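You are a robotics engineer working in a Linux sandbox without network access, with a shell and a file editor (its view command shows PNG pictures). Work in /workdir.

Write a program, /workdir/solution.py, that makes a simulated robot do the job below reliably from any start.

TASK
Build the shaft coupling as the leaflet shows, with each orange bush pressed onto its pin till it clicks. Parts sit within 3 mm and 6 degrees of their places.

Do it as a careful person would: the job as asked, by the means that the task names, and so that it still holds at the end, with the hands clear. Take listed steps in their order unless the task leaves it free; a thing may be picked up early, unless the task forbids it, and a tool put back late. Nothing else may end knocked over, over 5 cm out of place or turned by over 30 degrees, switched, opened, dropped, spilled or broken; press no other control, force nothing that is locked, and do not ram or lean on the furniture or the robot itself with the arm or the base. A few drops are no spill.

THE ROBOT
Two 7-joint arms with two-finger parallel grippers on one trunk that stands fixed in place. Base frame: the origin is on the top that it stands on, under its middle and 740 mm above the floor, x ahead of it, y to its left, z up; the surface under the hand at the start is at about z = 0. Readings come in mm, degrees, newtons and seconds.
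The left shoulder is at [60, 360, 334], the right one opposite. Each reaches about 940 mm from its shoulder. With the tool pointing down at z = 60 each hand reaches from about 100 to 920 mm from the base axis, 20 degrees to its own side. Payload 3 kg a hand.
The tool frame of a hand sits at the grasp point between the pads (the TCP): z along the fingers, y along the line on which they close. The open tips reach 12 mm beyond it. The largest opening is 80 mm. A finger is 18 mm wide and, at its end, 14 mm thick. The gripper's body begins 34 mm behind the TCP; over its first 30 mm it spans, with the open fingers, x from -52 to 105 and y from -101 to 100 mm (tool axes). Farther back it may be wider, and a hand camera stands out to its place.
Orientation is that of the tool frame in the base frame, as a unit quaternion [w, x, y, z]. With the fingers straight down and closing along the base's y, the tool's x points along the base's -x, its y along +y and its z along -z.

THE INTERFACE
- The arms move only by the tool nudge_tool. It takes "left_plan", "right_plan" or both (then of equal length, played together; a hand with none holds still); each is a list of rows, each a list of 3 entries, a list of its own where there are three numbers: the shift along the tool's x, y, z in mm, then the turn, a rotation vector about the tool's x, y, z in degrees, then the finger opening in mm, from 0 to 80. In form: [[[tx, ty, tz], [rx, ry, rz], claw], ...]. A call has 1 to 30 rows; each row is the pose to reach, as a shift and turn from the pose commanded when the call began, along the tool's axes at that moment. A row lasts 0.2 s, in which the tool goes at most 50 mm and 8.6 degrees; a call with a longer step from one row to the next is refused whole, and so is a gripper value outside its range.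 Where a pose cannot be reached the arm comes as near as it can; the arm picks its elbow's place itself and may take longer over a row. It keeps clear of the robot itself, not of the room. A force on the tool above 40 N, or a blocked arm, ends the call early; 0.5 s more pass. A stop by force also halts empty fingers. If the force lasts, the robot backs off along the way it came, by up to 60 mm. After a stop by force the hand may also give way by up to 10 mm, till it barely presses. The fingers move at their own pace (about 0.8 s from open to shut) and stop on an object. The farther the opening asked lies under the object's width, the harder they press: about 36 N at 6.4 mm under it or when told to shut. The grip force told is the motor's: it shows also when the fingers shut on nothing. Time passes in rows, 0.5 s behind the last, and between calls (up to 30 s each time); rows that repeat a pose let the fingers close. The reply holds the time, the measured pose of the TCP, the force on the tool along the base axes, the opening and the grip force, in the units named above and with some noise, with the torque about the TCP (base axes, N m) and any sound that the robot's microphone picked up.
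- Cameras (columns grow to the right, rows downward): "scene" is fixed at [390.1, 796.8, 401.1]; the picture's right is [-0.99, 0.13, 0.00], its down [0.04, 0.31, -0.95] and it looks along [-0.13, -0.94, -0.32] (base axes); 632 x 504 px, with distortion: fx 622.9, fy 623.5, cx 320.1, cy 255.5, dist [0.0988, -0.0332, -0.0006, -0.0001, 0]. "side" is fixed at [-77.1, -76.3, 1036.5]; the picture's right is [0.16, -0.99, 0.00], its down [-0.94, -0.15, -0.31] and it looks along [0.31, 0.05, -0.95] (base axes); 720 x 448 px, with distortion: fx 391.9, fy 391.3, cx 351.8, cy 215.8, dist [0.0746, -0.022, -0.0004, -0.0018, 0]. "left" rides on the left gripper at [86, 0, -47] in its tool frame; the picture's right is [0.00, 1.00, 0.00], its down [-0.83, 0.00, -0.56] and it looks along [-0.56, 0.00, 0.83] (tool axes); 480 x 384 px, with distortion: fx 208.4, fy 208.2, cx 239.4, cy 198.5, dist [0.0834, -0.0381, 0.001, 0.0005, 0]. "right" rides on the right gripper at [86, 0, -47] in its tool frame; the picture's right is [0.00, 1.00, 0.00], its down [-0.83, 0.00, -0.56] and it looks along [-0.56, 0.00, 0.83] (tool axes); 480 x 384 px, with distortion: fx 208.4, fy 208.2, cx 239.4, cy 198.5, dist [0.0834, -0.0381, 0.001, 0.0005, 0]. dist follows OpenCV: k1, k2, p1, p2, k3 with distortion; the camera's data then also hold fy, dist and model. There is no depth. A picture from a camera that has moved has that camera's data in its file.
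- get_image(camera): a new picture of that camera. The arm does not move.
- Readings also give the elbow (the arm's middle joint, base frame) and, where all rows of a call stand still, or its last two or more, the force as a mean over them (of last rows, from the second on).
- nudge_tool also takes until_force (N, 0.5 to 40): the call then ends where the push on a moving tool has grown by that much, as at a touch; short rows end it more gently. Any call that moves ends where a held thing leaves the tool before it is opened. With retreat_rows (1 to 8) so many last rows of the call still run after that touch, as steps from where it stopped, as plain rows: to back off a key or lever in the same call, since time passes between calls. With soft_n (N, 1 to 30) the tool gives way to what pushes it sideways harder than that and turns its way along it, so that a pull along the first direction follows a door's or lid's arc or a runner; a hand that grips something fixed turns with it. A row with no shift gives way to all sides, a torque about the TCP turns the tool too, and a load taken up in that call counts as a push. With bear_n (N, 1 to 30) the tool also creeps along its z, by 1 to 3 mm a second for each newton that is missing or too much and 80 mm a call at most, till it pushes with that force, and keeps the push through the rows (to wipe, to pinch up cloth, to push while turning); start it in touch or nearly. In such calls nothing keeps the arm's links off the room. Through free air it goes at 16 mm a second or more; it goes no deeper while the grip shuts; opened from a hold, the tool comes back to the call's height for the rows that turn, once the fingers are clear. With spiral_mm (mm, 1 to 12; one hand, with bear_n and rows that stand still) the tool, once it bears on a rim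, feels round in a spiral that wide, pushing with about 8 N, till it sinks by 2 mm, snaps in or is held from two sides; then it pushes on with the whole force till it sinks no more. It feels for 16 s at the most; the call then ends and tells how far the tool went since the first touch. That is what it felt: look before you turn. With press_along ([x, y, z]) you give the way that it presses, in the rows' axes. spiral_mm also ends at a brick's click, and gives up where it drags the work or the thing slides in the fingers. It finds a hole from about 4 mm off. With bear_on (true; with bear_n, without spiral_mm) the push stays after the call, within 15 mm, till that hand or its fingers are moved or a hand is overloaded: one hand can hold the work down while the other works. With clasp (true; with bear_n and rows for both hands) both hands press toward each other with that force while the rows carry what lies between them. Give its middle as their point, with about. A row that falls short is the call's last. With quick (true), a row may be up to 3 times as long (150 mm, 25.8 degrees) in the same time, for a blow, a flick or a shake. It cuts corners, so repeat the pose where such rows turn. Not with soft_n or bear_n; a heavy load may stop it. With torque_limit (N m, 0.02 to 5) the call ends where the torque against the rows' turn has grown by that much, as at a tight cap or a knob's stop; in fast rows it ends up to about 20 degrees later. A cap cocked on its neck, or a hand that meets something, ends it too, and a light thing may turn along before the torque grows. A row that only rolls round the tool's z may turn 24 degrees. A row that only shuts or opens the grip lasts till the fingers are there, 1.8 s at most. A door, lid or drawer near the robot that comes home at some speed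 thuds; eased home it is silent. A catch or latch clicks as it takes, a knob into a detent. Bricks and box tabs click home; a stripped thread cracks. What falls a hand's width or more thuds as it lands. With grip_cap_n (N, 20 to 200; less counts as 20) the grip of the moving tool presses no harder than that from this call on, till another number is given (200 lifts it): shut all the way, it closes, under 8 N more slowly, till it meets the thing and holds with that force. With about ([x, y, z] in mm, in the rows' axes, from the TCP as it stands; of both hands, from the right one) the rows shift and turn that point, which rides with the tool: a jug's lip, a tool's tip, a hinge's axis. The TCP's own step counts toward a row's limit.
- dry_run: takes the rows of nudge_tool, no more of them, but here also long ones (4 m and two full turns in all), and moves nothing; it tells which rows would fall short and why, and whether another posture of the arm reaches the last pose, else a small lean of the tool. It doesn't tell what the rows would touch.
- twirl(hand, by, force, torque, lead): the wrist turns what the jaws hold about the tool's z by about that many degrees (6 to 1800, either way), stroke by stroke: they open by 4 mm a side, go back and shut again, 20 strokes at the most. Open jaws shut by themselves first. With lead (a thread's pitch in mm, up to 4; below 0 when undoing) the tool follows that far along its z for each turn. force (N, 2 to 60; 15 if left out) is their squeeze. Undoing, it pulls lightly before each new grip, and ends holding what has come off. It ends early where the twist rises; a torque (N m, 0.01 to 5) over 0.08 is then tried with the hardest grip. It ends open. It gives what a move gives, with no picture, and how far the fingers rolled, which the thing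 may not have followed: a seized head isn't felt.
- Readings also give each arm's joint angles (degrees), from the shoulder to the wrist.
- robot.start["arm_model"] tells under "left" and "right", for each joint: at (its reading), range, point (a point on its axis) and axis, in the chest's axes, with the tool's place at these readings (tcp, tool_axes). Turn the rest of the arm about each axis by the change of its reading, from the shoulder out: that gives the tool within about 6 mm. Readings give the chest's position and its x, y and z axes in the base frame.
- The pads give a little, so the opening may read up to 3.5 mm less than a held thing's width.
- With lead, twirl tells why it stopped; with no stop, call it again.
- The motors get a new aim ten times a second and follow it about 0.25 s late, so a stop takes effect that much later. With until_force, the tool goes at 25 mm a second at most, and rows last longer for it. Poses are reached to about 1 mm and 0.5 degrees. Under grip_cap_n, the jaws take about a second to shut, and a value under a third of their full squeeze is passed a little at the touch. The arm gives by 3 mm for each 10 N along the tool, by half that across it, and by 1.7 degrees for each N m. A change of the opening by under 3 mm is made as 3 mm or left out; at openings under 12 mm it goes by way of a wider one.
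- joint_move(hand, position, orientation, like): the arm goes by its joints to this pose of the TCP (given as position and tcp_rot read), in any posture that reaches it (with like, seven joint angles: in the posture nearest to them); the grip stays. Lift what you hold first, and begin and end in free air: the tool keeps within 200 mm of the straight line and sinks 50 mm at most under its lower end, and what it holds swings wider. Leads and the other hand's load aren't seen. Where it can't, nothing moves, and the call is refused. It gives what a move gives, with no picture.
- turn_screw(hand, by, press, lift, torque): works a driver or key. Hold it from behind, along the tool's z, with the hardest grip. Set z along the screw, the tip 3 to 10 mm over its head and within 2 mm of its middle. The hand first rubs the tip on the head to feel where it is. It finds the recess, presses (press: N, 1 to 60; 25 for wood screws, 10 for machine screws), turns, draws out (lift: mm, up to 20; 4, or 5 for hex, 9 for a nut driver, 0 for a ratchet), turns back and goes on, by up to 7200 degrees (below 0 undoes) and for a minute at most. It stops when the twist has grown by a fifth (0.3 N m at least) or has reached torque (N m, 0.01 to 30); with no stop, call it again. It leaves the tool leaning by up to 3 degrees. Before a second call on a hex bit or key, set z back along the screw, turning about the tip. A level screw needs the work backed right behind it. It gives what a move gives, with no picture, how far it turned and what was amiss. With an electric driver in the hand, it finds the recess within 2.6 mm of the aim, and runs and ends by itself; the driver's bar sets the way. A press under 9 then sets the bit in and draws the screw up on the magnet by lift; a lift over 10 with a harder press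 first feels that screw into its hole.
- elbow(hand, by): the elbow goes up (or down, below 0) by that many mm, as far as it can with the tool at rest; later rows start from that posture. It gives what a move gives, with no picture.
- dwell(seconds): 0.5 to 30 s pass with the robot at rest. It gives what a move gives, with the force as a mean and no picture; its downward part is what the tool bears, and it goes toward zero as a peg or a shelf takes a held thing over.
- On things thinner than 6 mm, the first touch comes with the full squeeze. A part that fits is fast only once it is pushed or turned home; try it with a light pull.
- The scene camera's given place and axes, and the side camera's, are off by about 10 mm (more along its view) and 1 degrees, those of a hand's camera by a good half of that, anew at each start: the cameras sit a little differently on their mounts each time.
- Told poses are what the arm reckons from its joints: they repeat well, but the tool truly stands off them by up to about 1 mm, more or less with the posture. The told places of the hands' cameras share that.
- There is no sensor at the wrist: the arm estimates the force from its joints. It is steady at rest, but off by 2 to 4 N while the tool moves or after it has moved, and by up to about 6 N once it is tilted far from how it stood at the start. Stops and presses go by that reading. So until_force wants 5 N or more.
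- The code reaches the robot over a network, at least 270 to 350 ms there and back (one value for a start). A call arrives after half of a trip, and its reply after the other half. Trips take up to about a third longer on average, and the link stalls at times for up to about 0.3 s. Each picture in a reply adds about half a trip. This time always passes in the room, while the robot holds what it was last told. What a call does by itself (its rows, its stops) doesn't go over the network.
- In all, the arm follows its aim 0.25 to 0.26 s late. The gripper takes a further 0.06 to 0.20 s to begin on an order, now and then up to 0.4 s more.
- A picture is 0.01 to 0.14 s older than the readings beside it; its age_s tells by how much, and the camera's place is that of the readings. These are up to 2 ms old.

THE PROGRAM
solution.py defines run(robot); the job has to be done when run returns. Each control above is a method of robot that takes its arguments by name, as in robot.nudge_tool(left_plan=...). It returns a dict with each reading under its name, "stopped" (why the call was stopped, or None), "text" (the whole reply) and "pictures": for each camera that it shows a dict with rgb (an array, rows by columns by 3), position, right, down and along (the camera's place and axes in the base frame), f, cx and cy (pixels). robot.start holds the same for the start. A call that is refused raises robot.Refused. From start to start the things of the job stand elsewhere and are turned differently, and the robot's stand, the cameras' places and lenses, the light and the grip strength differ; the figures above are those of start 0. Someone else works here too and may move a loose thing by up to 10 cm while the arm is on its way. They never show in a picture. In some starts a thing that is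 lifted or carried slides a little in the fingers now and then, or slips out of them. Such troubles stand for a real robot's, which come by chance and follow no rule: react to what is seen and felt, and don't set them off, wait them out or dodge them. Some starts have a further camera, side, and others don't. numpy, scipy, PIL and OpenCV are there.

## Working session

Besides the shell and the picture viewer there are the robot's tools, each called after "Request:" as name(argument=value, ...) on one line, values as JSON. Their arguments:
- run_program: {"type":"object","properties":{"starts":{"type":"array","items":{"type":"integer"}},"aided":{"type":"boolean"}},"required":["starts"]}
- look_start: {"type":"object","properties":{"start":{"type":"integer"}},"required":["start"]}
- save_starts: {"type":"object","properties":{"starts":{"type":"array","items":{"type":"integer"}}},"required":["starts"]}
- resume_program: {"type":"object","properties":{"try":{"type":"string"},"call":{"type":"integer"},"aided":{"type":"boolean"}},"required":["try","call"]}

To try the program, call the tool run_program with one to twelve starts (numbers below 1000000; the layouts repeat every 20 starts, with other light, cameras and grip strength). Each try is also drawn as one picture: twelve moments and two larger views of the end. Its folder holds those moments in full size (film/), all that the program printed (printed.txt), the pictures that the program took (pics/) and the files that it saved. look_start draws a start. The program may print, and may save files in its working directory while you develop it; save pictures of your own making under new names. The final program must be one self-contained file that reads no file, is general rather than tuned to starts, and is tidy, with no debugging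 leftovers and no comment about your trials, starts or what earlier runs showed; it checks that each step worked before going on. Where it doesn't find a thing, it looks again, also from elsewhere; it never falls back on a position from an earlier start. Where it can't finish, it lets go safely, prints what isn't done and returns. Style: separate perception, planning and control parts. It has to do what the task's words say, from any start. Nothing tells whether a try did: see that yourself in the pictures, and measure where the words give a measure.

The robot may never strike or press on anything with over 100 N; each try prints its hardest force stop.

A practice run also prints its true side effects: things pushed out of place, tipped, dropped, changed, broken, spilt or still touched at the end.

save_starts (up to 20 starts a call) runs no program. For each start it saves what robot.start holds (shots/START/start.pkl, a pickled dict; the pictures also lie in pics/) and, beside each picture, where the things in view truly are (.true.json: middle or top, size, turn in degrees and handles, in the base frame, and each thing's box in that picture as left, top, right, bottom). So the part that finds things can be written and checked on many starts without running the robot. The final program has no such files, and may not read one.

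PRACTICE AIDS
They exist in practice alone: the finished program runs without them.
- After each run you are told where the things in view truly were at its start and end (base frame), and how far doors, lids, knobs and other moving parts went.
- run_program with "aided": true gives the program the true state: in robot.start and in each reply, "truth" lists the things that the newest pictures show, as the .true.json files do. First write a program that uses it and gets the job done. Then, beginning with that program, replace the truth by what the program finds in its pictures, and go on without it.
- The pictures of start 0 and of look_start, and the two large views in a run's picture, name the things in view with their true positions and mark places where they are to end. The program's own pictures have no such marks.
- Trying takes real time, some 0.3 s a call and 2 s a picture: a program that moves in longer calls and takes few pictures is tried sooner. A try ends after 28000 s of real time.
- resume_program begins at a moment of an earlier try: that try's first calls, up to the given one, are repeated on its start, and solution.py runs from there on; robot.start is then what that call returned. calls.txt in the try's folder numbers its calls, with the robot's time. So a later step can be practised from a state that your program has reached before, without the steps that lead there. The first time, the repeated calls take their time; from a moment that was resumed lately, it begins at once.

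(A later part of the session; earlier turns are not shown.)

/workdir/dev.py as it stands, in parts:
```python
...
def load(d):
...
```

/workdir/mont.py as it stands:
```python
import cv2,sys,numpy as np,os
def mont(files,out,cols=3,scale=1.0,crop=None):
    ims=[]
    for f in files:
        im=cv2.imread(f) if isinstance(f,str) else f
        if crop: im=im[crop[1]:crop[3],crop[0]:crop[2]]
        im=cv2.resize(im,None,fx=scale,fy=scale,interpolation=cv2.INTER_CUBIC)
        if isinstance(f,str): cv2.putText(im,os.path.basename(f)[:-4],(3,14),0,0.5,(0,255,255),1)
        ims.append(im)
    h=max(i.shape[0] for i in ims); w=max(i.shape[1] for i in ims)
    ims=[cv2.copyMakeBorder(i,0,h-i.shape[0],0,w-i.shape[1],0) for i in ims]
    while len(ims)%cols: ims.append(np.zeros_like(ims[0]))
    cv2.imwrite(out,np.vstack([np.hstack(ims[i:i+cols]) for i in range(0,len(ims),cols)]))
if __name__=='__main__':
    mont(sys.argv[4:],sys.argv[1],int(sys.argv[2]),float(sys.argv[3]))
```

```bash
cd /workdir; grep -oh "head pan, tilt: [^]]*" runs/01[23]*/log.txt | sort | uniq -c | head; python - <<'E'
import pickle
for s in range(20):
    st=pickle.load(open(f'shots/{s}/start.pkl','rb')); print(s,st.get('head pan, tilt'),list(st['pictures']),st['chest position'],[round(v) for v in st['pictures']['side']['position']] if 'side' in st['pictures'] else '')
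E
L=runs/013_start23/log.txt; grep -B1 dry $L | head -24 | cut -c1-330; grep REACH $L | grep -v "tilt 0" | head; sed -n '/^31[0-9] /p' $L | cut -c1-200
```

```text
    437 head pan, tilt: [4.1, 65.1
0 None ['scene', 'right', 'left', 'side'] [-0.1, 0.0, 333.9] [-77, -76, 1036]
1 None ['scene', 'right', 'left', 'side'] [-0.1, -0.0, 333.9] [80, -143, 1057]
2 None ['scene', 'right', 'left', 'side'] [-0.0, -0.1, 334.0] [23, -34, 1055]
3 None ['scene', 'right', 'left', 'side'] [-0.0, -0.1, 333.9] [-67, 88, 1019]
4 None ['scene', 'right', 'left', 'side'] [-0.2, -0.1, 333.9] [1, 20, 1080]
5 None ['scene', 'right', 'left', 'side'] [0.0, 0.1, 334.1] [-16, -33, 1006]
6 None ['scene', 'right', 'left', 'side'] [0.0, 0.1, 334.0] [78, -175, 1035]
7 None ['scene', 'right', 'left', 'side'] [-0.1, -0.1, 334.0] [-140, -1, 1392]
8 None ['scene', 'right', 'left', 'side'] [0.2, 0.1, 333.9] [-16, 40, 1119]
9 None ['scene', 'right', 'left', 'side'] [0.1, 0.1, 333.9] [9, 103, 969]
10 None ['scene', 'right', 'left', 'side'] [-0.0, 0.1, 333.9] [26, 21, 1020]
11 None ['scene', 'right', 'left', 'side'] [0.0, 0.2, 334.0] [-20, -97, 1071]
12 None ['scene', 'right', 'left', 'side'] [-0.1, -0.1, 334.0] [-1, -164, 998]
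13 None ['scene', 'right', 'left', 'side'] [0.1, 0.1, 334.0] [-92, -18, 1099]
14 None ['scene', 'right', 'left', 'side'] [0.0, -0.0, 334.1] [-76, 38, 999]
15 None ['scene', 'right', 'left', 'side'] [0.2, 0.0, 334.3] [-39, 60, 1050]
16 None ['scene', 'right', 'left', 'side'] [0.2, 0.0, 334.0] [-21, -176, 1048]
17 None ['scene', 'right', 'left', 'side'] [-0.1, 0.1, 334.0] [-85, 54, 1065]
18 None ['scene', 'right', 'left', 'side'] [-0.3, -0.1, 333.9] [-215, 71, 1386]
19 None ['scene', 'right', 'left', 'side'] [0.1, -0.0, 334.0] [-77, 81, 1064]
120 jm r take t253 [235.2 332.7 157.4] err [ 0.3  0.1 -0.5] F [1.3, -0.8, 0.8] w 15.8 q [ 42  42  36  99 -14  33 -41] dq 1 ['head pan, tilt: [4.1, 65.1]']
121 dry ["right hand would fall short: row 2, 3, 4 (row 2: the arm would meet the robot's body; short by 15.0 mm and 0.0 degrees; no clear posture reaches the last pose from here; it does with the tool turned by [8.0, 28.0, 7.0] degrees about the base axes)"]
--
307 jm l take t645 [ 201.7 -308.2  138.6] err [-0.2 -0.1 -0. ] F [2.0, 1.9, -0.7] w 24.8 q [ 37  45  43 100 -14  41 -70] dq 0 ['head pan, tilt: [4.1, 65.1]']
308 dry ["left hand would fall short: row 2, 3, 4 (row 2: the arm would meet the robot's body; short by 16.0 mm and 0.0 degrees; no clear posture reaches the last pose from here; it does with the tool turned by [-15.0, 26.0, 0.0] degrees about the base axes)"]
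309 jm l take t647 [ 206.  -318.7  138.6] err [-0.2  0.2 -0.3] F [1.2, 1.8, 0.8] w 24.8 q [ 38  50  45  92 -17  51 -83] dq 0 ['head pan, tilt: [4.1, 65.1]']
310 dry ["left hand would fall short: row 2, 3, 4 (row 2: the arm would meet the robot's body; short by 15.0 mm and 0.0 degrees; no clear posture reaches the last pose from here; it does with the tool turned by [-8.0, 29.0, 0.0] degrees about the base axes)"]
311 jm l take t648 [ 201.7 -308.2  138.6] err [ 0.2 -0.3 -0. ] F [1.9, 1.3, -0.4] w 24.8 q [ 37  45  43 100 -14  41 -69] dq 1 ['head pan, tilt: [4.1, 65.1]']
312 dry ["left hand would fall short: row 2, 3, 4 (row 2: the arm would meet the robot's body; short by 16.0 mm and 0.0 degrees; no clear posture reaches the last pose from here; it does with the tool turned by [-15.0, 26.0, 0.0] degrees about the base axes)"]
313 jm l take t650 [ 206.  -318.7  138.6] err [-0.3 -0.1 -0.3] F [1.0, 1.4, -0.3] w 24.8 q [ 38  50  45  92 -17  51 -84] dq 0 ['head pan, tilt: [4.1, 65.1]']
314 dry ["left hand would fall short: row 2, 3, 4 (row 2: the arm would meet the robot's body; short by 15.0 mm and 0.0 degrees; no clear posture reaches the last pose from here; it does with the tool turned by [-8.0, 29.0, 0.0] degrees about the base axes)"]
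315 jm l take t652 [ 207.5 -330.   138.6] err [-0.1  0.5 -0.3] F [1.8, 1.8, 0.8] w 24.8 q [ 38  57  50  82 -24  62 -94] dq 0 ['head pan, tilt: [4.1, 65.1]']
316 dry ["left hand would fall short: row 2, 3, 4 (row 2: the arm would meet the robot's body; short by 16.0 mm and 0.0 degrees; no clear posture reaches the last pose from here)"]
317 dry ["left hand would fall short: row 2, 3, 4 (row 2: the arm would meet the robot's body; short by 16.0 mm and 0.0 degrees; no clear posture reaches the last pose from here)"]
--
366 jm l take t744 [ 201.7 -308.2  138.6] err [-0.6  0.4 -0.2] F [1.6, 0.8, 0.3] w 19.8 q [ 37  45  43 100 -14  41 -70] dq 1 ['head pan, tilt: [4.1, 65.1]']
367 dry ["left hand would fall short: row 2, 3, 4 (row 2: the arm would meet the robot's body; short by 16.0 mm and 0.0 degrees; no clear posture reaches the last pose from here; it does with the tool turned by [-15.0, 26.0, 0.0] degrees about the base axes)"]
368 jm l take t746 [ 206.  -318.7  138.6] err [-0.7  0.2 -0. ] F [2.0, 1.8, 0.9] w 19.8 q [ 38  50  45  92 -17  51 -83] dq 1 ['head pan, tilt: [4.1, 65.1]']
369 dry ["left hand would fall short: row 2, 3, 4 (row 2: the arm would meet the robot's body; short by 15.0 mm and 0.0 degrees; no clear posture reaches the last pose from here; it does with the tool turned by [-8.0, 29.0, 0.0] degrees about the base axes)"]
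370 jm l take t747 [ 201.7 -308.2  138.6] err [ 0.   0.1 -0.2] F [2.1, 0.8, -0.6] w 19.8 q [ 37  45  43 100 -15  41 -70] dq 1 ['head pan, tilt: [4.1, 65.1]']
371 dry ["left hand would fall short: row 2, 3, 4 (row 2: the arm would meet the robot's body; short by 16.0 mm and 0.0 degrees; no clear posture reaches the last pose from here; it does with the tool turned by [-15.0, 26.0, 0.0] degrees about the base axes)"]
372 jm l take t749 [ 206.  -318.7  138.6] err [-0.2  0.2 -0.3] F [2.0, 2.1, 0.5] w 19.8 q [ 38  50  45  92 -17  51 -83] dq 1 ['head pan, tilt: [4.1, 65.1]']
373 dry ["left hand would fall short: row 2, 3, 4 (row 2: the arm would meet the robot's body; short by 15.0 mm and 0.0 degrees; no clear posture reaches the last pose from here; it does with the tool turned by [-8.0, 29.0, 0.0] degrees about the base axes)"]
374 jm l take t751 [ 207.5 -330.   138.6] err [-0.6 -0.1 -0.3] F [0.9, 1.5, 0.0] w 19.8 q [ 38  57  50  82 -24  62 -94] dq 0 ['head pan, tilt: [4.1, 65.1]']
   REACH ('pin', 'right', array([273.8, 380.3,  39.2]), 'yaw -15 tilt 10 cost 1.6', 22.0, False)
   REACH ('pin', 'right', array([260.2,  27.6,  75.6]), 'yaw 30 tilt 10 cost 0.5', 16.0, False)
   REACH ('pin', 'right', array([213.9, 369.5,  40.6]), 'yaw 150 tilt 20 cost 2.3', 22.0, False)
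   REACH ('pin', 'right', array([230.2,  45.3,  75.3]), 'yaw -105 tilt 20 cost 0.5', 16.0, False)
   REACH ('pin', 'right', array([87.2, 35.8, 40.4]), 'yaw -0 tilt 38 cost 3.9', 22.0, True)
   REACH ('pin', 'right', array([261.1,  -7.2,  75.2]), 'yaw -15 tilt 38 cost 1.0', 16.0, False)
   REACH ('bush', 'right', array([113.1, 151.5,  18.2]), 'yaw 45 tilt 10 cost 1.0', 33.0, False)
   REACH ('bush', 'right', array([260.7,  27.9,  74.5]), 'yaw 45 tilt 10 cost 2.8', 25.2, False)
   REACH None
   REACH ('bush', 'right', array([231.4,  89.7,  19.6]), 'yaw 90 tilt 30 cost 3.4', 33.0, False)
310 dry ["left hand would fall short: row 2, 3, 4 (row 2: the arm would meet the robot's body; short by 15.0 mm and 0.0 degrees; no clear posture reaches the last pose from here; it does with the tool
311 jm l take t648 [ 201.7 -308.2  138.6] err [ 0.2 -0.3 -0. ] F [1.9, 1.3, -0.4] w 24.8 q [ 37  45  43 100 -14  41 -69] dq 1 ['head pan, tilt: [4.1, 65.1]']
312 dry ["left hand would fall short: row 2, 3, 4 (row 2: the arm would meet the robot's body; short by 16.0 mm and 0.0 degrees; no clear posture reaches the last pose from here; it does with the tool
313 jm l take t650 [ 206.  -318.7  138.6] err [-0.3 -0.1 -0.3] F [1.0, 1.4, -0.3] w 24.8 q [ 38  50  45  92 -17  51 -84] dq 0 ['head pan, tilt: [4.1, 65.1]']
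314 dry ["left hand would fall short: row 2, 3, 4 (row 2: the arm would meet the robot's body; short by 15.0 mm and 0.0 degrees; no clear posture reaches the last pose from here; it does with the tool
315 jm l take t652 [ 207.5 -330.   138.6] err [-0.1  0.5 -0.3] F [1.8, 1.8, 0.8] w 24.8 q [ 38  57  50  82 -24  62 -94] dq 0 ['head pan, tilt: [4.1, 65.1]']
316 dry ["left hand would fall short: row 2, 3, 4 (row 2: the arm would meet the robot's body; short by 16.0 mm and 0.0 degrees; no clear posture reaches the last pose from here)"]
317 dry ["left hand would fall short: row 2, 3, 4 (row 2: the arm would meet the robot's body; short by 16.0 mm and 0.0 degrees; no clear posture reaches the last pose from here)"]
318 joint_move take REFUSED it found no way there; nothing moved
319 joint_move take REFUSED it found no way there; nothing moved
```

```bash
cd /workdir && ls && wc -l src/*.py devtail.py dev.py && cat mk.sh && nproc && free -g
```

```text
bak
dev.py
devtail.py
lib0.py
mk.sh
mont.py
pics
runs
shots
solution.py
src
start0
t1.py
t10.py
t11.py
t12.py
t13.py
t14.py
t2.py
t3.py
t4.py
t5.py
t6.py
t7.py
t8.py
t9.py
t_cal.py
t_crop.py
t_kin.py
t_show.py
truth.py
v
x1.py
x2.py
x3.py
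x4.py
x5.py
x_collect.py
x_ranked.py
    17 src/00_head.py
    64 src/10_geometry.py
    90 src/11_solids.py
   118 src/12_parts.py
    18 src/13_bench.py
   132 src/20_view.py
   189 src/21_fit.py
   208 src/22_find.py
   119 src/23_scene.py
    64 src/30_kin.py
    39 src/32_body.py
   130 src/33_motion.py
   245 src/34_grasp.py
   181 src/40_arm.py
    78 src/41_survey.py
   140 src/42_handle.py
    87 src/43_job.py
    68 devtail.py
    49 dev.py
  2036 total
#!/bin/bash
# mk.sh [final]
cd /workdir; cat src/*.py > solution.py; [ "$1" = final ] || cat devtail.py >> solution.py; python -c "import ast;ast.parse(open('solution.py').read())" && wc -l solution.py
2
               total        used        free      shared  buff/cache   available
Mem:               3           0           3           0           0           3
Swap:              0           0           0
```

```bash
cd /workdir && cat src/00_head.py src/10_geometry.py src/11_solids.py src/12_parts.py src/13_bench.py
```

```text
"""Builds the pin-and-bush shaft coupling of the leaflet.

Order of work: brass ring over the spigot, six drive pins, six bushes pressed
till they click, upper half over the bushes, line-up bar through both halves.

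The file has four parts: geometry, perception, planning and control.
Lengths are in mm, forces in N, and angles in radians unless a name says "deg".
"""
from dataclasses import dataclass, field, replace
from itertools import chain, islice

import cv2
import numpy as np
from scipy import ndimage
from scipy.sparse.csgraph import dijkstra
from scipy.spatial.transform import Rotation

# =============================================================================
# Geometry
# =============================================================================

HANDS = ("left", "right")
SIDE, OTHER = {"left": 1, "right": -1}, {"left": "right", "right": "left"}
UP = np.array([0.0, 0.0, 1.0])
DOWN_POSE = np.diag([-1.0, 1.0, -1.0])


def unit(v):
    v = np.asarray(v, float)
    return v / np.maximum(np.linalg.norm(v, axis=-1, keepdims=True), 1e-12)


def wrap(angle, period=2 * np.pi):
    return (angle + period / 2) % period - period / 2


def axis_turn(angle, axis):
    """Rotation matrices about x (0), y (1) or z (2), for any array of angles."""
    angle = np.asarray(angle, float)
    i, j = (axis + 1) % 3, (axis + 2) % 3
    out = np.zeros(angle.shape + (3, 3))
    out[..., axis, axis] = 1
    out[..., i, i] = out[..., j, j] = np.cos(angle)
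    out[..., j, i] = np.sin(angle)
    out[..., i, j] = -out[..., j, i]
    return out


def rotvec_matrix(vector):
    return Rotation.from_rotvec(vector).as_matrix()


def matrix_rotvec(matrix):
    return Rotation.from_matrix(matrix).as_rotvec()


def tool_pose(yaw=0.0, pitch=0.0):
    """Fingers down, turned about the vertical; pitch above 0 lowers the camera's side."""
    return axis_turn(yaw, 2) @ axis_turn(-np.asarray(pitch, float), 1) @ DOWN_POSE


def yaw_of(rot):
    return np.arctan2(-rot[0, 1], rot[1, 1])


def frame_along(axis):
    """A rotation whose z is the given axis: the shortest turn from the vertical."""
    cross = np.cross(UP, axis)
    sine = np.linalg.norm(cross)
    if sine < 1e-9:
        return np.eye(3) if axis[2] > 0 else np.diag([1.0, -1.0, -1.0])
    return rotvec_matrix(cross / sine * np.arctan2(sine, axis[2]))


def heading(angle):
    angle = np.asarray(angle, float)
    return np.stack([np.cos(angle), np.sin(angle), np.zeros_like(angle)], -1)


def yaw_about_z(rot):
    return np.arctan2(rot[1, 0], rot[0, 0])

class Convex:
    """The space behind a set of planes (point, outward normal)."""

    def __init__(self, planes, centre=(0, 0, 0), reach=np.inf):
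        self.normals = unit([normal for _, normal in planes])
        self.offsets = np.einsum("ij,ij->i", self.normals, np.array([p for p, _ in planes], float))
        self.centre, self.reach = np.asarray(centre, float), reach

    def distance(self, points):
        return (points @ self.normals.T - self.offsets).max(-1)

    def crossing(self, eye, rays, margin=0.0):
        """Where each line eye + t * ray enters and leaves the solid, as values of t."""
        slope = rays @ self.normals.T
        t = (self.offsets + margin - self.normals @ eye) / np.where(np.abs(slope) < 1e-9, 1e-9, slope)
        return np.where(slope <= -1e-9, t, -np.inf).max(-1), np.where(slope > -1e-9, t, np.inf).min(-1)


class Box(Convex):
    """An upright box."""

    def __init__(self, centre, size, z_range, yaw=0.0):
        centre = np.array([centre[0], centre[1], np.mean(z_range)])
        self.half = np.array([size[0], size[1], z_range[1] - z_range[0]]) / 2
        self.rot = axis_turn(yaw, 2)
        planes = [(centre + s * half * axis, s * axis) for half, axis in zip(self.half, self.rot.T) for s in (-1, 1)]
        super().__init__(planes, centre, np.linalg.norm(self.half))

    def distance(self, points):
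        out = np.abs((points - self.centre) @ self.rot) - self.half
        return np.linalg.norm(np.maximum(out, 0), axis=-1) + np.minimum(out.max(-1), 0)


class Cylinder:
    """A flat-ended cylinder between two points."""

    def __init__(self, a, b, radius):
        a, b = np.asarray(a, float), np.asarray(b, float)
        self.centre, self.axis = (a + b) / 2, unit(b - a)
        self.half, self.radius = np.linalg.norm(b - a) / 2, radius
        self.reach = np.hypot(self.half, radius)

    def distance(self, points):
        offset = points - self.centre
        along = offset @ self.axis
        side = np.sqrt(np.maximum((offset ** 2).sum(-1) - along ** 2, 0)) - self.radius
        end = np.abs(along) - self.half
        return np.hypot(np.maximum(side, 0), np.maximum(end, 0)) + np.minimum(np.maximum(side, end), 0)

    def crossing(self, eye, rays, margin=0.0):
        offset = eye - self.centre
        height, climb = offset @ self.axis, rays @ self.axis
        a = np.maximum((rays ** 2).sum(-1) - climb ** 2, 1e-9)
        b = rays @ offset - climb * height
        square = b * b - a * (offset @ offset - height ** 2 - (self.radius + margin) ** 2)
        root = np.sqrt(np.maximum(square, 0))
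        climb = np.where(np.abs(climb) < 1e-9, 1e-9, climb)
        middle, span = -height / climb, (self.half + margin) / np.abs(climb)
        enter = np.where(square > 0, np.maximum((-b - root) / a, middle - span), np.inf)
        return enter, np.minimum((root - b) / a, middle + span)


def clearance(solids, points, radii=0.0, horizon=80.0):
    """Least gap between the solids and each set of spheres (..., n, 3), up to the horizon."""
    flat = points.reshape(-1, 3)
    slack = horizon + np.max(radii)
    low, high = flat.min(0) - slack, flat.max(0) + slack
    gap = np.full(points.shape[:-2], horizon)
    for solid in solids:
        if np.all(solid.centre + solid.reach > low) and np.all(solid.centre - solid.reach < high):
            gap = np.minimum(gap, (solid.distance(points) - radii).min(-1))
    return gap


def shadowed(solids, eye, points, margin=0.0, depth=1.0):
    """Which points (n, 3) have one of the solids between them and the eye."""
    hidden = np.zeros(len(points), bool)
    if len(points) == 0 or len(solids) == 0:
        return hidden
    rays = points - eye
    middle = unit(rays.mean(0))
    spread = np.arccos(np.clip(unit(rays) @ middle, -1, 1)).max()
    towards = np.array([solid.centre for solid in solids]) - eye
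    size = (np.array([solid.reach for solid in solids]) + 2 * abs(margin)) / np.linalg.norm(towards, axis=1)
    apart = np.arccos(np.clip(unit(towards) @ middle, -1, 1))
    for index in np.flatnonzero((size >= 1) | (apart < spread + np.arcsin(np.minimum(size, 1)))):
        enter, leave = solids[index].crossing(eye, rays, margin)
        hidden |= (enter < leave) & (enter < depth) & (leave > 0)
    return hidden

@dataclass(frozen=True)
class Shape:
    """A turned part: its sections (radius, from, to) along its axis, from its foot up."""

    material: str
    sections: tuple
    bevel: float = 1.0
    bore: float = 0.0
    holes: float = 0.0

    @property
    def height(self):
        return self.sections[-1][2]

    @property
    def radius(self):
        return max(radius for radius, _, _ in self.sections)

    @property
    def rise(self):
        """By how much its axis climbs when it lies on its side."""
        return max(np.arctan2(radius - self.sections[0][0], start) for radius, start, _ in self.sections)


SHAPES = {
    "lower half": Shape("steel", ((50.0, 0.0, 50.0),), holes=6.0),
    "ring": Shape("brass", ((21.0, 0.0, 8.0),), bevel=0.4, bore=15.0),
    "pin": Shape("dark", ((6.0, 0.0, 15.0), (8.5, 15.0, 22.0), (4.0, 22.0, 40.0)), bevel=1.2),
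    "bush": Shape("orange", ((9.5, 0.0, 18.0),), bevel=1.4, bore=4.3),
    "upper half": Shape("steel", ((49.5, 0.0, 18.0), (20.5, 18.0, 44.0)), bore=9.8, holes=10.1),
    "bar": Shape("dark", ((9.5, 0.0, 75.0), (15.0, 75.0, 93.0))),
}
HOLE_CIRCLE, HOLE_PITCH = 34.75, np.pi / 3
STEPS = {"ring": 1, "pin": 6, "bush": 6, "upper half": 1, "bar": 1}
# Height of each part's foot when it is home, how far above that it first meets its seat,
# and within how much of home a light push has to end for the part to be in.
SEATS = {"ring": (50.0, 3.0, 1.6), "pin": (35.0, 15.0, 6.0), "bush": (57.0, 18.0, 7.0),
         "upper half": (58.0, 17.0, 3.5), "bar": (27.0, 75.0, 9.0)}
LEAFLET_SIZE = (420.0, 195.0, 268.0)
TAB_HEIGHT, PLATE_HEIGHT, BOLT_HEIGHT, BOLT_INSET = 7.0, 9.0, 16.0, 11.0


@dataclass(eq=False)
class Part:
    """A part with the place of its foot; the z of its frame is its axis."""

    kind: str
    place: np.ndarray
    rot: np.ndarray

    @property
    def shape(self):
        return SHAPES[self.kind]

    @property
    def axis(self):
        return self.rot[:, 2]

    @property
    def middle(self):
        return self.along(self.shape.height / 2)

    @property
    def upright(self):
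        return self.axis[2] > np.cos(np.radians(20))

    @property
    def heights(self):
        """The heights of its lowest and its highest point."""
        lean = np.hypot(*self.axis[:2])
        rims = [self.along(end)[2] + side * radius * lean for radius, *ends in self.shape.sections for end in ends for side in (-1, 1)]
        return min(rims), max(rims)

    def along(self, height):
        return self.place + height * self.axis

    def to_base(self, points):
        return self.place + points @ self.rot.T

    def holes(self):
        """The middles of a coupling half's six holes, on the top of its flange."""
        return self.to_base(HOLE_CIRCLE * heading(np.arange(6) * HOLE_PITCH) + self.shape.sections[0][2] * UP)

    def solids(self):
        if self.kind == "ring":
            corners = self.to_base(18.3 * heading(np.linspace(0, 2 * np.pi, 11)) + 4 * UP)
            return [Cylinder(1.1 * a - 0.1 * b, 1.1 * b - 0.1 * a, 4.2) for a, b in zip(corners, corners[1:])]
        return [Cylinder(self.along(a), self.along(b), radius) for radius, a, b in self.shape.sections]

    def moved(self, shift=np.zeros(3), turn=np.eye(3), pivot=None):
        pivot = self.middle if pivot is None else pivot
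        return Part(self.kind, pivot + shift + turn @ (self.place - pivot), turn @ self.rot)

    def in_frame_of(self, place, rot):
        """The part in the frame of a tool at that pose."""
        return Part(self.kind, (self.place - place) @ rot, rot.T @ self.rot)

    def seen_from(self, place, rot):
        """The reverse: a part given in the tool frame, in the base frame."""
        return Part(self.kind, place + rot @ self.place, rot @ self.rot)


def standing(kind, place, yaw=0.0):
    return Part(kind, np.array(place, float), axis_turn(yaw, 2))


def lying(kind, place, bearing):
    """A part at rest on its side, its middle above a place and its axis along a bearing."""
    shape = SHAPES[kind]
    foot, rise = shape.sections[0][0], shape.rise
    axis = np.cos(rise) * heading(bearing) + np.sin(rise) * UP
    back = shape.height / 2 * np.cos(rise) * heading(bearing)
    return Part(kind, np.asarray(place, float) - back + foot * np.cos(rise) * UP, frame_along(axis))


def solids_of(parts):
    return [solid for part in parts for solid in part.solids()]

# The parts of the robot that do not move: the two arm bases and the camera mast.
MAST = [Cylinder([0, 0, 0], [0, 0, 72], 51), Cylinder([0, 0, 0], [0, 0, 92], 36), Box([-26, 0], [200, 52], (88, 108)),
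        Cylinder([0, 0, 100], [-150, 0, 900], 21), Box([-150, 0], [260, 300], (820, 1100))]


def arm_base(shoulder):
    x, y, z = shoulder
    return [Cylinder([x, y, 0], [x, y, z], 58), Cylinder([x, y, 0], [x, y, 60], 65), Cylinder([x, y, 0], [x, y, 30], 72),
            Box([x - 75, y], [160, 194], (0, 20)), Box([x - 65, y], [130, 150], (0, 100)), Box([x - 55, y], [110, 124], (0, 140))]


TABLE = Convex([([0, 0, 0], UP)])
WALL = Convex([([740, 0, 0], [-1, 0, 0])])
# No loose part stands higher than this; a travelling hand keeps above it.
PARTS_HEIGHT = 96.0
# Holds the leaflet wherever it stands, until it has been seen.
LEAFLET_ZONE = Convex([([400, 0, 0], [-1, 0, 0.6]), ([0, 0, 268], UP)])
```

```bash
cd /workdir && cat src/20_view.py src/21_fit.py
```

```text
# =============================================================================
# Perception
# =============================================================================


def ramp(value, low, high):
    """0 at low, 1 at high, linear between."""
    return np.clip((value - low) / (high - low), 0, 1)


def against_mat(rgb):
    """The picture divided by the mat's local colour, which takes out light and colour cast."""
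    picture = rgb.astype(np.float32) + 4
    small = cv2.resize(picture, None, fx=0.125, fy=0.125, interpolation=cv2.INTER_AREA)
    tint = np.log(small[..., ::2] / small[..., 1:2])
    green = (tint[..., 0] < -0.12) & (tint[..., 1] < 0.2) & (tint[..., 1] < -0.6 * tint[..., 0])
    if green.sum() < 20:
        green[:] = True
    usual = np.median(tint[green], 0)
    weight = (np.abs(tint - usual).max(-1) < 0.1) & green
    weight = (weight if weight.sum() >= 20 else green).astype(np.float32)
    overall = (small * weight[..., None]).sum((0, 1)) / weight.sum()
    total = cv2.GaussianBlur(small * weight[..., None], (0, 0), 4) + 0.01 * overall
    mat = total / (cv2.GaussianBlur(weight, (0, 0), 4)[..., None] + 0.01)
    return picture / cv2.resize(mat, rgb.shape[1::-1], interpolation=cv2.INTER_LINEAR)


def colour_maps(rgb):
    """Per material, how surely each pixel shows it (0 to 1), and a channel that has its edges."""
    relative = against_mat(rgb)
    r, g, b = cv2.split(cv2.GaussianBlur(relative, (0, 0), 0.7))
    red, blue = np.log((r + 0.08) / (g + 0.08)), np.log((b + 0.08) / (g + 0.08))
    strength, hue = np.hypot(red, blue), np.degrees(np.arctan2(-blue, red))
    plain = ramp(blue, 0.3, 0.2) * ramp(blue, -0.4, -0.25) * ramp(red, 0.65, 0.5)
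    evidence = {
        "mat": ramp(np.abs(red), 0.2, 0.12) * ramp(np.abs(blue), 0.2, 0.12) * ramp(g, 0.45, 0.6),
        "dark": ramp(g - 1.1 * np.clip(red, 0, 0.3), 0.66, 0.48) * plain,
        "orange": ramp(strength, 0.5, 0.68) * ramp(np.abs(hue - 22), 21, 15),
        "brass": ramp(strength, 0.4, 0.58) * ramp(np.abs(hue - 62), 23, 17),
        "steel": ramp(r, 1.05, 1.35) * ramp(red, 0.1, 0.2) * plain,
    }
    r, g, b = cv2.split(relative)
    edges = {"dark": 0.3 * r - g - 0.3 * b, "orange": 0.4 * (r - g) - 0.8 * b,
             "brass": 0.2 * (r + g) - 1.1 * b, "steel": 0.5 * r}
    return evidence, edges


def finger_solids(place, rot, opening):
    """The two fingers, each as a tip and a widening root."""
    solids = []
    for side in (-1, 1):
        inner = opening / 2
        for (z0, y0, x0), (z1, y1, x1) in (((12, 14, 9), (-7, 16, 9.5)), ((-7, 16, 9.5), (-40, 35, 12))):
            planes = [([0, inner, z0], [0, -1, 0]), ([0, 0, z0], [0, 0, 1]), ([0, 0, z1], [0, 0, -1]),
                      ([0, inner + y0, z0], [0, z0 - z1, y1 - y0]),
                      ([x0, 0, z0], [z0 - z1, 0, x1 - x0]), ([-x0, 0, z0], [z1 - z0, 0, x1 - x0])]
            axes = rot * [1, side, 1]
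            solids.append(Convex([(place + axes @ p, axes @ n) for p, n in planes],
                                 place + axes @ [0, inner + y1 / 2, (z0 + z1) / 2], 28))
    return solids


class Mount:
    """Where a hand's camera sits in the tool frame: first as told, then as measured."""

    def __init__(self, picture, place, rot):
        self.told = rot.T @ picture_axes(picture)
        self.turn = self.told.copy()
        self.offset = rot.T @ (np.asarray(picture["position"]) - place)


def picture_axes(picture):
    axes = np.stack([picture["right"], picture["down"], picture["along"]], 1)
    return Rotation.from_matrix(axes).as_matrix()


class View:
    """One picture of a hand camera, with the pose it was taken from."""

    def __init__(self, picture, mount, place, opening):
        self.mount, self.place = mount, np.asarray(place, float)
        self.rot = picture_axes(picture) @ mount.told.T
        self.in_the_way = finger_solids(self.place, self.rot, opening)
        self.focal = np.array([picture["f"], picture.get("fy", picture["f"])])
        self.middle = np.array([picture["cx"], picture["cy"]])
        self.lens = picture.get("dist", np.zeros(5))
        self.size = np.array(picture["rgb"].shape[1::-1])
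        self.evidence, self.edges = colour_maps(picture["rgb"])

    @property
    def eye(self):
        return self.place + self.rot @ self.mount.offset

    @property
    def axes(self):
        return self.rot @ self.mount.turn

    def distort(self, flat):
        k1, k2, p1, p2, k3 = self.lens
        x, y = flat[..., 0], flat[..., 1]
        square = np.minimum(x * x + y * y, 2.4)
        gain = 1 + square * (k1 + square * (k2 + square * k3))
        return np.stack([x * gain + 2 * p1 * x * y + p2 * (square + 2 * x * x),
                         y * gain + 2 * p2 * x * y + p1 * (square + 2 * y * y)], -1)

    def project(self, points):
        local = (points - self.eye) @ self.axes
        flat = np.clip(local[..., :2] / np.maximum(local[..., 2:], 1e-3), -5, 5)
        return self.distort(flat) * self.focal + self.middle

    def on_plane(self, pixels, height):
        """The points at a height that the pixels look at."""
        wanted = (pixels - self.middle) / self.focal
        flat = wanted
        for _ in range(6):
            flat = flat + wanted - self.distort(flat)
        rays = np.concatenate([flat, np.ones_like(flat[..., :1])], -1) @ self.axes.T
        return self.eye + rays * (height - self.eye[2]) / np.minimum(rays[..., 2:], -0.02)

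    def in_frame(self, pixels, border=3):
        return np.all((pixels > border) & (pixels < self.size - 1 - border), -1)

    def sees(self, points, solids=(), margin=1.5):
        """Which points are in the picture and behind neither the hand nor the solids."""
        seen = self.in_frame(self.project(points))
        seen[seen] = ~shadowed(self.in_the_way + list(solids), self.eye, points[seen], margin)
        return seen

    @staticmethod
    def sample(channel, pixels):
        return ndimage.map_coordinates(channel, [pixels[..., 1], pixels[..., 0]], order=1, mode="nearest")

def silhouette(part, eye, grow=0.0):
    """Points of a part's outline as seen from the eye, with their tangents and outward normals."""
    shape = part.shape
    shown = []
    for radius, low, high in shape.sections[-1:] if part.kind == "bar" else shape.sections:
        inner = max(low, shape.bevel), min(high, shape.height - shape.bevel)
        shown.append((radius + grow, inner[0] - grow, inner[1] + grow))
        if inner != (low, high) and grow == 0:
            shown.append((radius - shape.bevel, low, high))
    eye_local = (eye - part.place) @ part.rot
    out = []
    for radius, low, high in shown:
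        radial = heading(np.linspace(0, 2 * np.pi, int(16 + 1.2 * radius), endpoint=False))
        facing = radial @ eye_local > radius
        for height, sign in ((low, -1), (high, 1)):
            rim = radial[facing != (sign * (eye_local[2] - height) > 0)]
            out.append([radius * rim + height * UP, np.cross(UP, rim), rim + sign * UP])
        if np.hypot(*eye_local[:2]) > radius:
            grazing = np.arccos(radius / np.hypot(*eye_local[:2])) * np.array([-1, 1])
            sides = heading(np.arctan2(eye_local[1], eye_local[0]) + grazing)
            heights = np.linspace(low, high, int((high - low) / 3) + 3)[1:-1]
            sides, heights = np.repeat(sides, len(heights), 0), np.tile(heights, 2)[:, None]
            out.append([radius * sides + heights * UP, np.tile(UP, (len(sides), 1)), sides])
    points, tangents, normals = (np.concatenate(column) @ part.rot.T for column in zip(*out))
    points += part.place
    own = [Cylinder(part.along(a), part.along(b), r) for r, a, b in shown]
    keep = ~shadowed(own, eye, points + 0.3 * unit(normals), depth=np.inf)
    return points[keep], tangents[keep], normals[keep]


def face_rims(part, eye, grow=0.0):
    """As silhouette, for the rims on a part's upper faces: of its holes, bore and outside."""
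    shape = part.shape
    circles = [(np.array([0, 0, top]), radius + grow, 1) for radius, _, top in shape.sections]
    if shape.bore:
        circles.append((np.array([0, 0, shape.height]), shape.bore - grow, -1))
    if shape.holes:
        circles += [(centre, shape.holes - grow, -1) for centre in (part.holes() - part.place) @ part.rot]
    out = []
    for centre, radius, sign in circles:
        radial = heading(np.linspace(0, 2 * np.pi, int(14 + radius), endpoint=False))
        out.append([centre + radius * radial, np.cross(UP, radial), sign * radial])
    points, tangents, normals = (np.concatenate(column) @ part.rot.T for column in zip(*out))
    points += part.place
    flange = (points - part.place) @ part.axis < shape.height - 1
    keep = ~(flange & shadowed(part.solids()[1:], eye, points, 1.5))
    return points[keep], tangents[keep], normals[keep]


def outline(part, eye, grow=0.0):
    """The edges by which a part is known. Steel sides mirror the mat, so are left out."""
    return (face_rims if part.shape.material == "steel" else silhouette)(part, eye, grow)


def likeness(part, views, solids):
    """How well a part explains the pictures (1 at best), and how many whole views of it that rests on."""
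    total = weight = 0.0
    for view in views:
        if not view.in_frame(view.project(part.middle), -20):
            continue
        inner, outer = outline(part, view.eye, -2.0)[0], outline(part, view.eye, 3.0)[0]
        seen_in, seen_out = view.sees(inner, solids), view.sees(outer, solids)
        share = min(seen_in.mean(), seen_out.mean())
        if share > 0.25:
            evidence = view.evidence[part.shape.material]
            fill = view.sample(evidence, view.project(inner[seen_in])).mean()
            leak = view.sample(evidence, view.project(outer[seen_out])).mean()
            total += share * (fill - leak)
            weight += share
    return total / max(weight, 1e-9), weight


def edge_misses(part, view, solids, reach):
    """Outline points, how far (px) the picture's edge lies outside each, and its change per mm moved."""
    points, tangents, normals = outline(part, view.eye)
    seen = view.sees(points, solids, 2.5)
    points, tangents, normals = points[seen], tangents[seen], normals[seen]
    pixels = view.project(points)
    slopes = (view.project(points[:, None] + 0.1 * np.eye(3)) - pixels[:, None]) / 0.1
    across = unit(np.einsum("ni,nij->nj", tangents, slopes)[:, ::-1] * [1, -1])
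    gains = np.einsum("nij,nj->ni", slopes, across)
    sign = np.sign((gains * normals).sum(1))[:, None]
    steps = np.arange(-reach - 1.5, reach + 1.6, 0.25)
    profile = view.sample(view.edges[part.shape.material], pixels[:, None] + (sign * across)[:, None] * steps[:, None])
    fall = -4 * ndimage.gaussian_filter1d(profile, 2.5, axis=1, order=1)
    best = 5 + (fall * np.exp(-0.25 * (steps / reach) ** 2))[:, 5:-5].argmax(1)
    before, peak, after = (fall[np.arange(len(best)), best + k] for k in (-1, 0, 1))
    misses = steps[best] + 0.25 * np.clip(0.5 * (before - after) / np.minimum(before - 2 * peak + after, -1e-6), -1, 1)
    found = (peak > 0.05) & (peak >= before) & (peak >= after)
    return points[found], misses[found], (sign * gains)[found]


def robust_step(slopes, misses, sigmas, drift):
    """The change of the unknowns that best removes the misses, given their spreads and drift so far."""
    prior = 1 / np.square(sigmas)
    weights = np.ones(len(misses))
    for scale in (2.0, 1.0, 0.6, 0.45, 0.45):
        weighted = slopes.T * weights
        step = np.linalg.solve(weighted @ slopes + np.diag(prior), weighted @ misses - prior * drift)
        weights = 1 / (1 + ((misses - slopes @ step) / scale) ** 2)
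    return step


def twist_slopes(points, gains, pivot, basis):
    """How the misses change with a shift along, and a turn about, each axis of the basis."""
    return np.hstack([gains @ basis, np.cross(points - pivot, gains) @ basis])


ON_TABLE = (20, 20, 1e-4, 1e-6, 1e-6, 0.5)
RESTING = (20, 20, 0.4, 1e-6, 1e-6, 0.5)
LEVEL = (20, 20, 20, 1e-6, 1e-6, 0.5)
FREE = (20, 20, 20, 0.3, 0.3, 0.3)


def fit_group(parts, views, solids, sigmas=ON_TABLE, reaches=(4, 3, 2), basis=np.eye(3), pivot=None):
    """The parts moved as one onto their edges in the views; sigmas say how freely they shift and turn."""
    views = [view for view in views if view.in_frame(view.project(parts[0].middle), -30)]
    sigmas, drift = np.r_[sigmas, [0.3] * len(parts)], np.zeros(6 + len(parts))
    for reach in reaches if views else ():
        centre = parts[0].middle if pivot is None else pivot
        slopes, misses = [], []
        for index, part in enumerate(parts):
            others = list(solids) + solids_of(other for other in parts if other is not part)
            for view in views:
                points, miss, gains = edge_misses(part, view, others, reach)
                # Blur and shadow thicken each part all round by an unknown amount.
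                thicker = np.tile(np.arange(len(parts)) == index, (len(miss), 1))
                slopes.append(np.c_[twist_slopes(points, gains, centre, basis), thicker])
                misses.append(miss)
        step = robust_step(np.concatenate(slopes), np.concatenate(misses), sigmas, drift)
        parts = [part.moved(basis @ step[:3], rotvec_matrix(basis @ step[3:6]), centre) for part in parts]
        drift[:6] += step[:6]
    return parts


def fit_part(part, *args, **options):
    return fit_group([part], *args, **options)[0]


def fit_held(held, view, solids):
    """A held part (in the tool frame) as a view shows it; it is taken to slide mainly downward."""
    part, drops = held.seen_from(view.place, view.rot), np.arange(-6, 16.0)
    scores = np.array([likeness(part.moved(-drop * UP), [view], solids)[0] for drop in drops])
    drop = drops[scores > scores.max() - 0.06].mean()
    if abs(drop) > 2.8 and scores.max() > max(scores[drops == 0] + 0.2, 0.5):
        part = part.moved(-drop * UP)
    if held.shape.holes:
        part = fit_part(part, [view], solids, (2, 2, 0.03, 0.01, 0.05, 0.1), basis=axis_turn(yaw_of(view.rot), 2), pivot=view.place)
    return part.in_frame_of(view.place, view.rot)


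def calibrate(mount, sightings):
    """Corrects a camera's mount so that all views show the lower half in one place; returns that.

    Each sighting is a view, the lower half as that view alone puts it, and how
    far (mm) the arm's own reckoning of its place may be off against the first view.
    """
    flange = sightings[0][1]
    yaw = yaw_about_z(flange.rot)
    flange = standing(flange.kind, [*flange.place[:2], 0], yaw)
    marks = [view.project(standing(own.kind, own.place, yaw + wrap(yaw_about_z(own.rot) - yaw, HOLE_PITCH)).holes())
             for view, own, _ in sightings]
    sigmas = np.r_[[8] * 3, [0.02] * 3, 50, 50, 0.01, 1e-6, 1e-6, 1, np.repeat([s for _, _, s in sightings], 3)]
    drift = np.zeros(len(sigmas))
    for reach in (0, 0, 0, 4, 3, 2, 2):
        slopes, misses = [], []
        for index, (view, _, _) in enumerate(sightings):
            own = slice(12 + 3 * index, 15 + 3 * index)
            seen = flange.moved(drift[own])
            points, miss, gains = edge_misses(seen, view, (), reach) if reach else point_misses(seen.holes(), view, marks[index])
            rows = np.zeros((len(miss), len(sigmas)))
            rows[:, :6] = -twist_slopes(points, gains, view.eye, view.rot)
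            rows[:, 6:12] = twist_slopes(points, gains, flange.place, np.eye(3))
            rows[:, own] = gains
            slopes.append(rows)
            misses.append(miss)
        step = robust_step(np.concatenate(slopes), np.concatenate(misses), sigmas, drift)
        mount.offset, mount.turn = mount.offset + step[:3], rotvec_matrix(step[3:6]) @ mount.turn
        flange = flange.moved(step[6:9], rotvec_matrix(step[9:12]), flange.place)
        drift += step
    return flange


def point_misses(points, view, targets):
    """As edge_misses, for points whose places in the picture are known."""
    pixels = view.project(points)
    slopes = (view.project(points[:, None] + 0.1 * np.eye(3)) - pixels[:, None]) / 0.1
    return np.repeat(points, 2, 0), (targets - pixels).ravel(), slopes.transpose(0, 2, 1).reshape(-1, 3)
```

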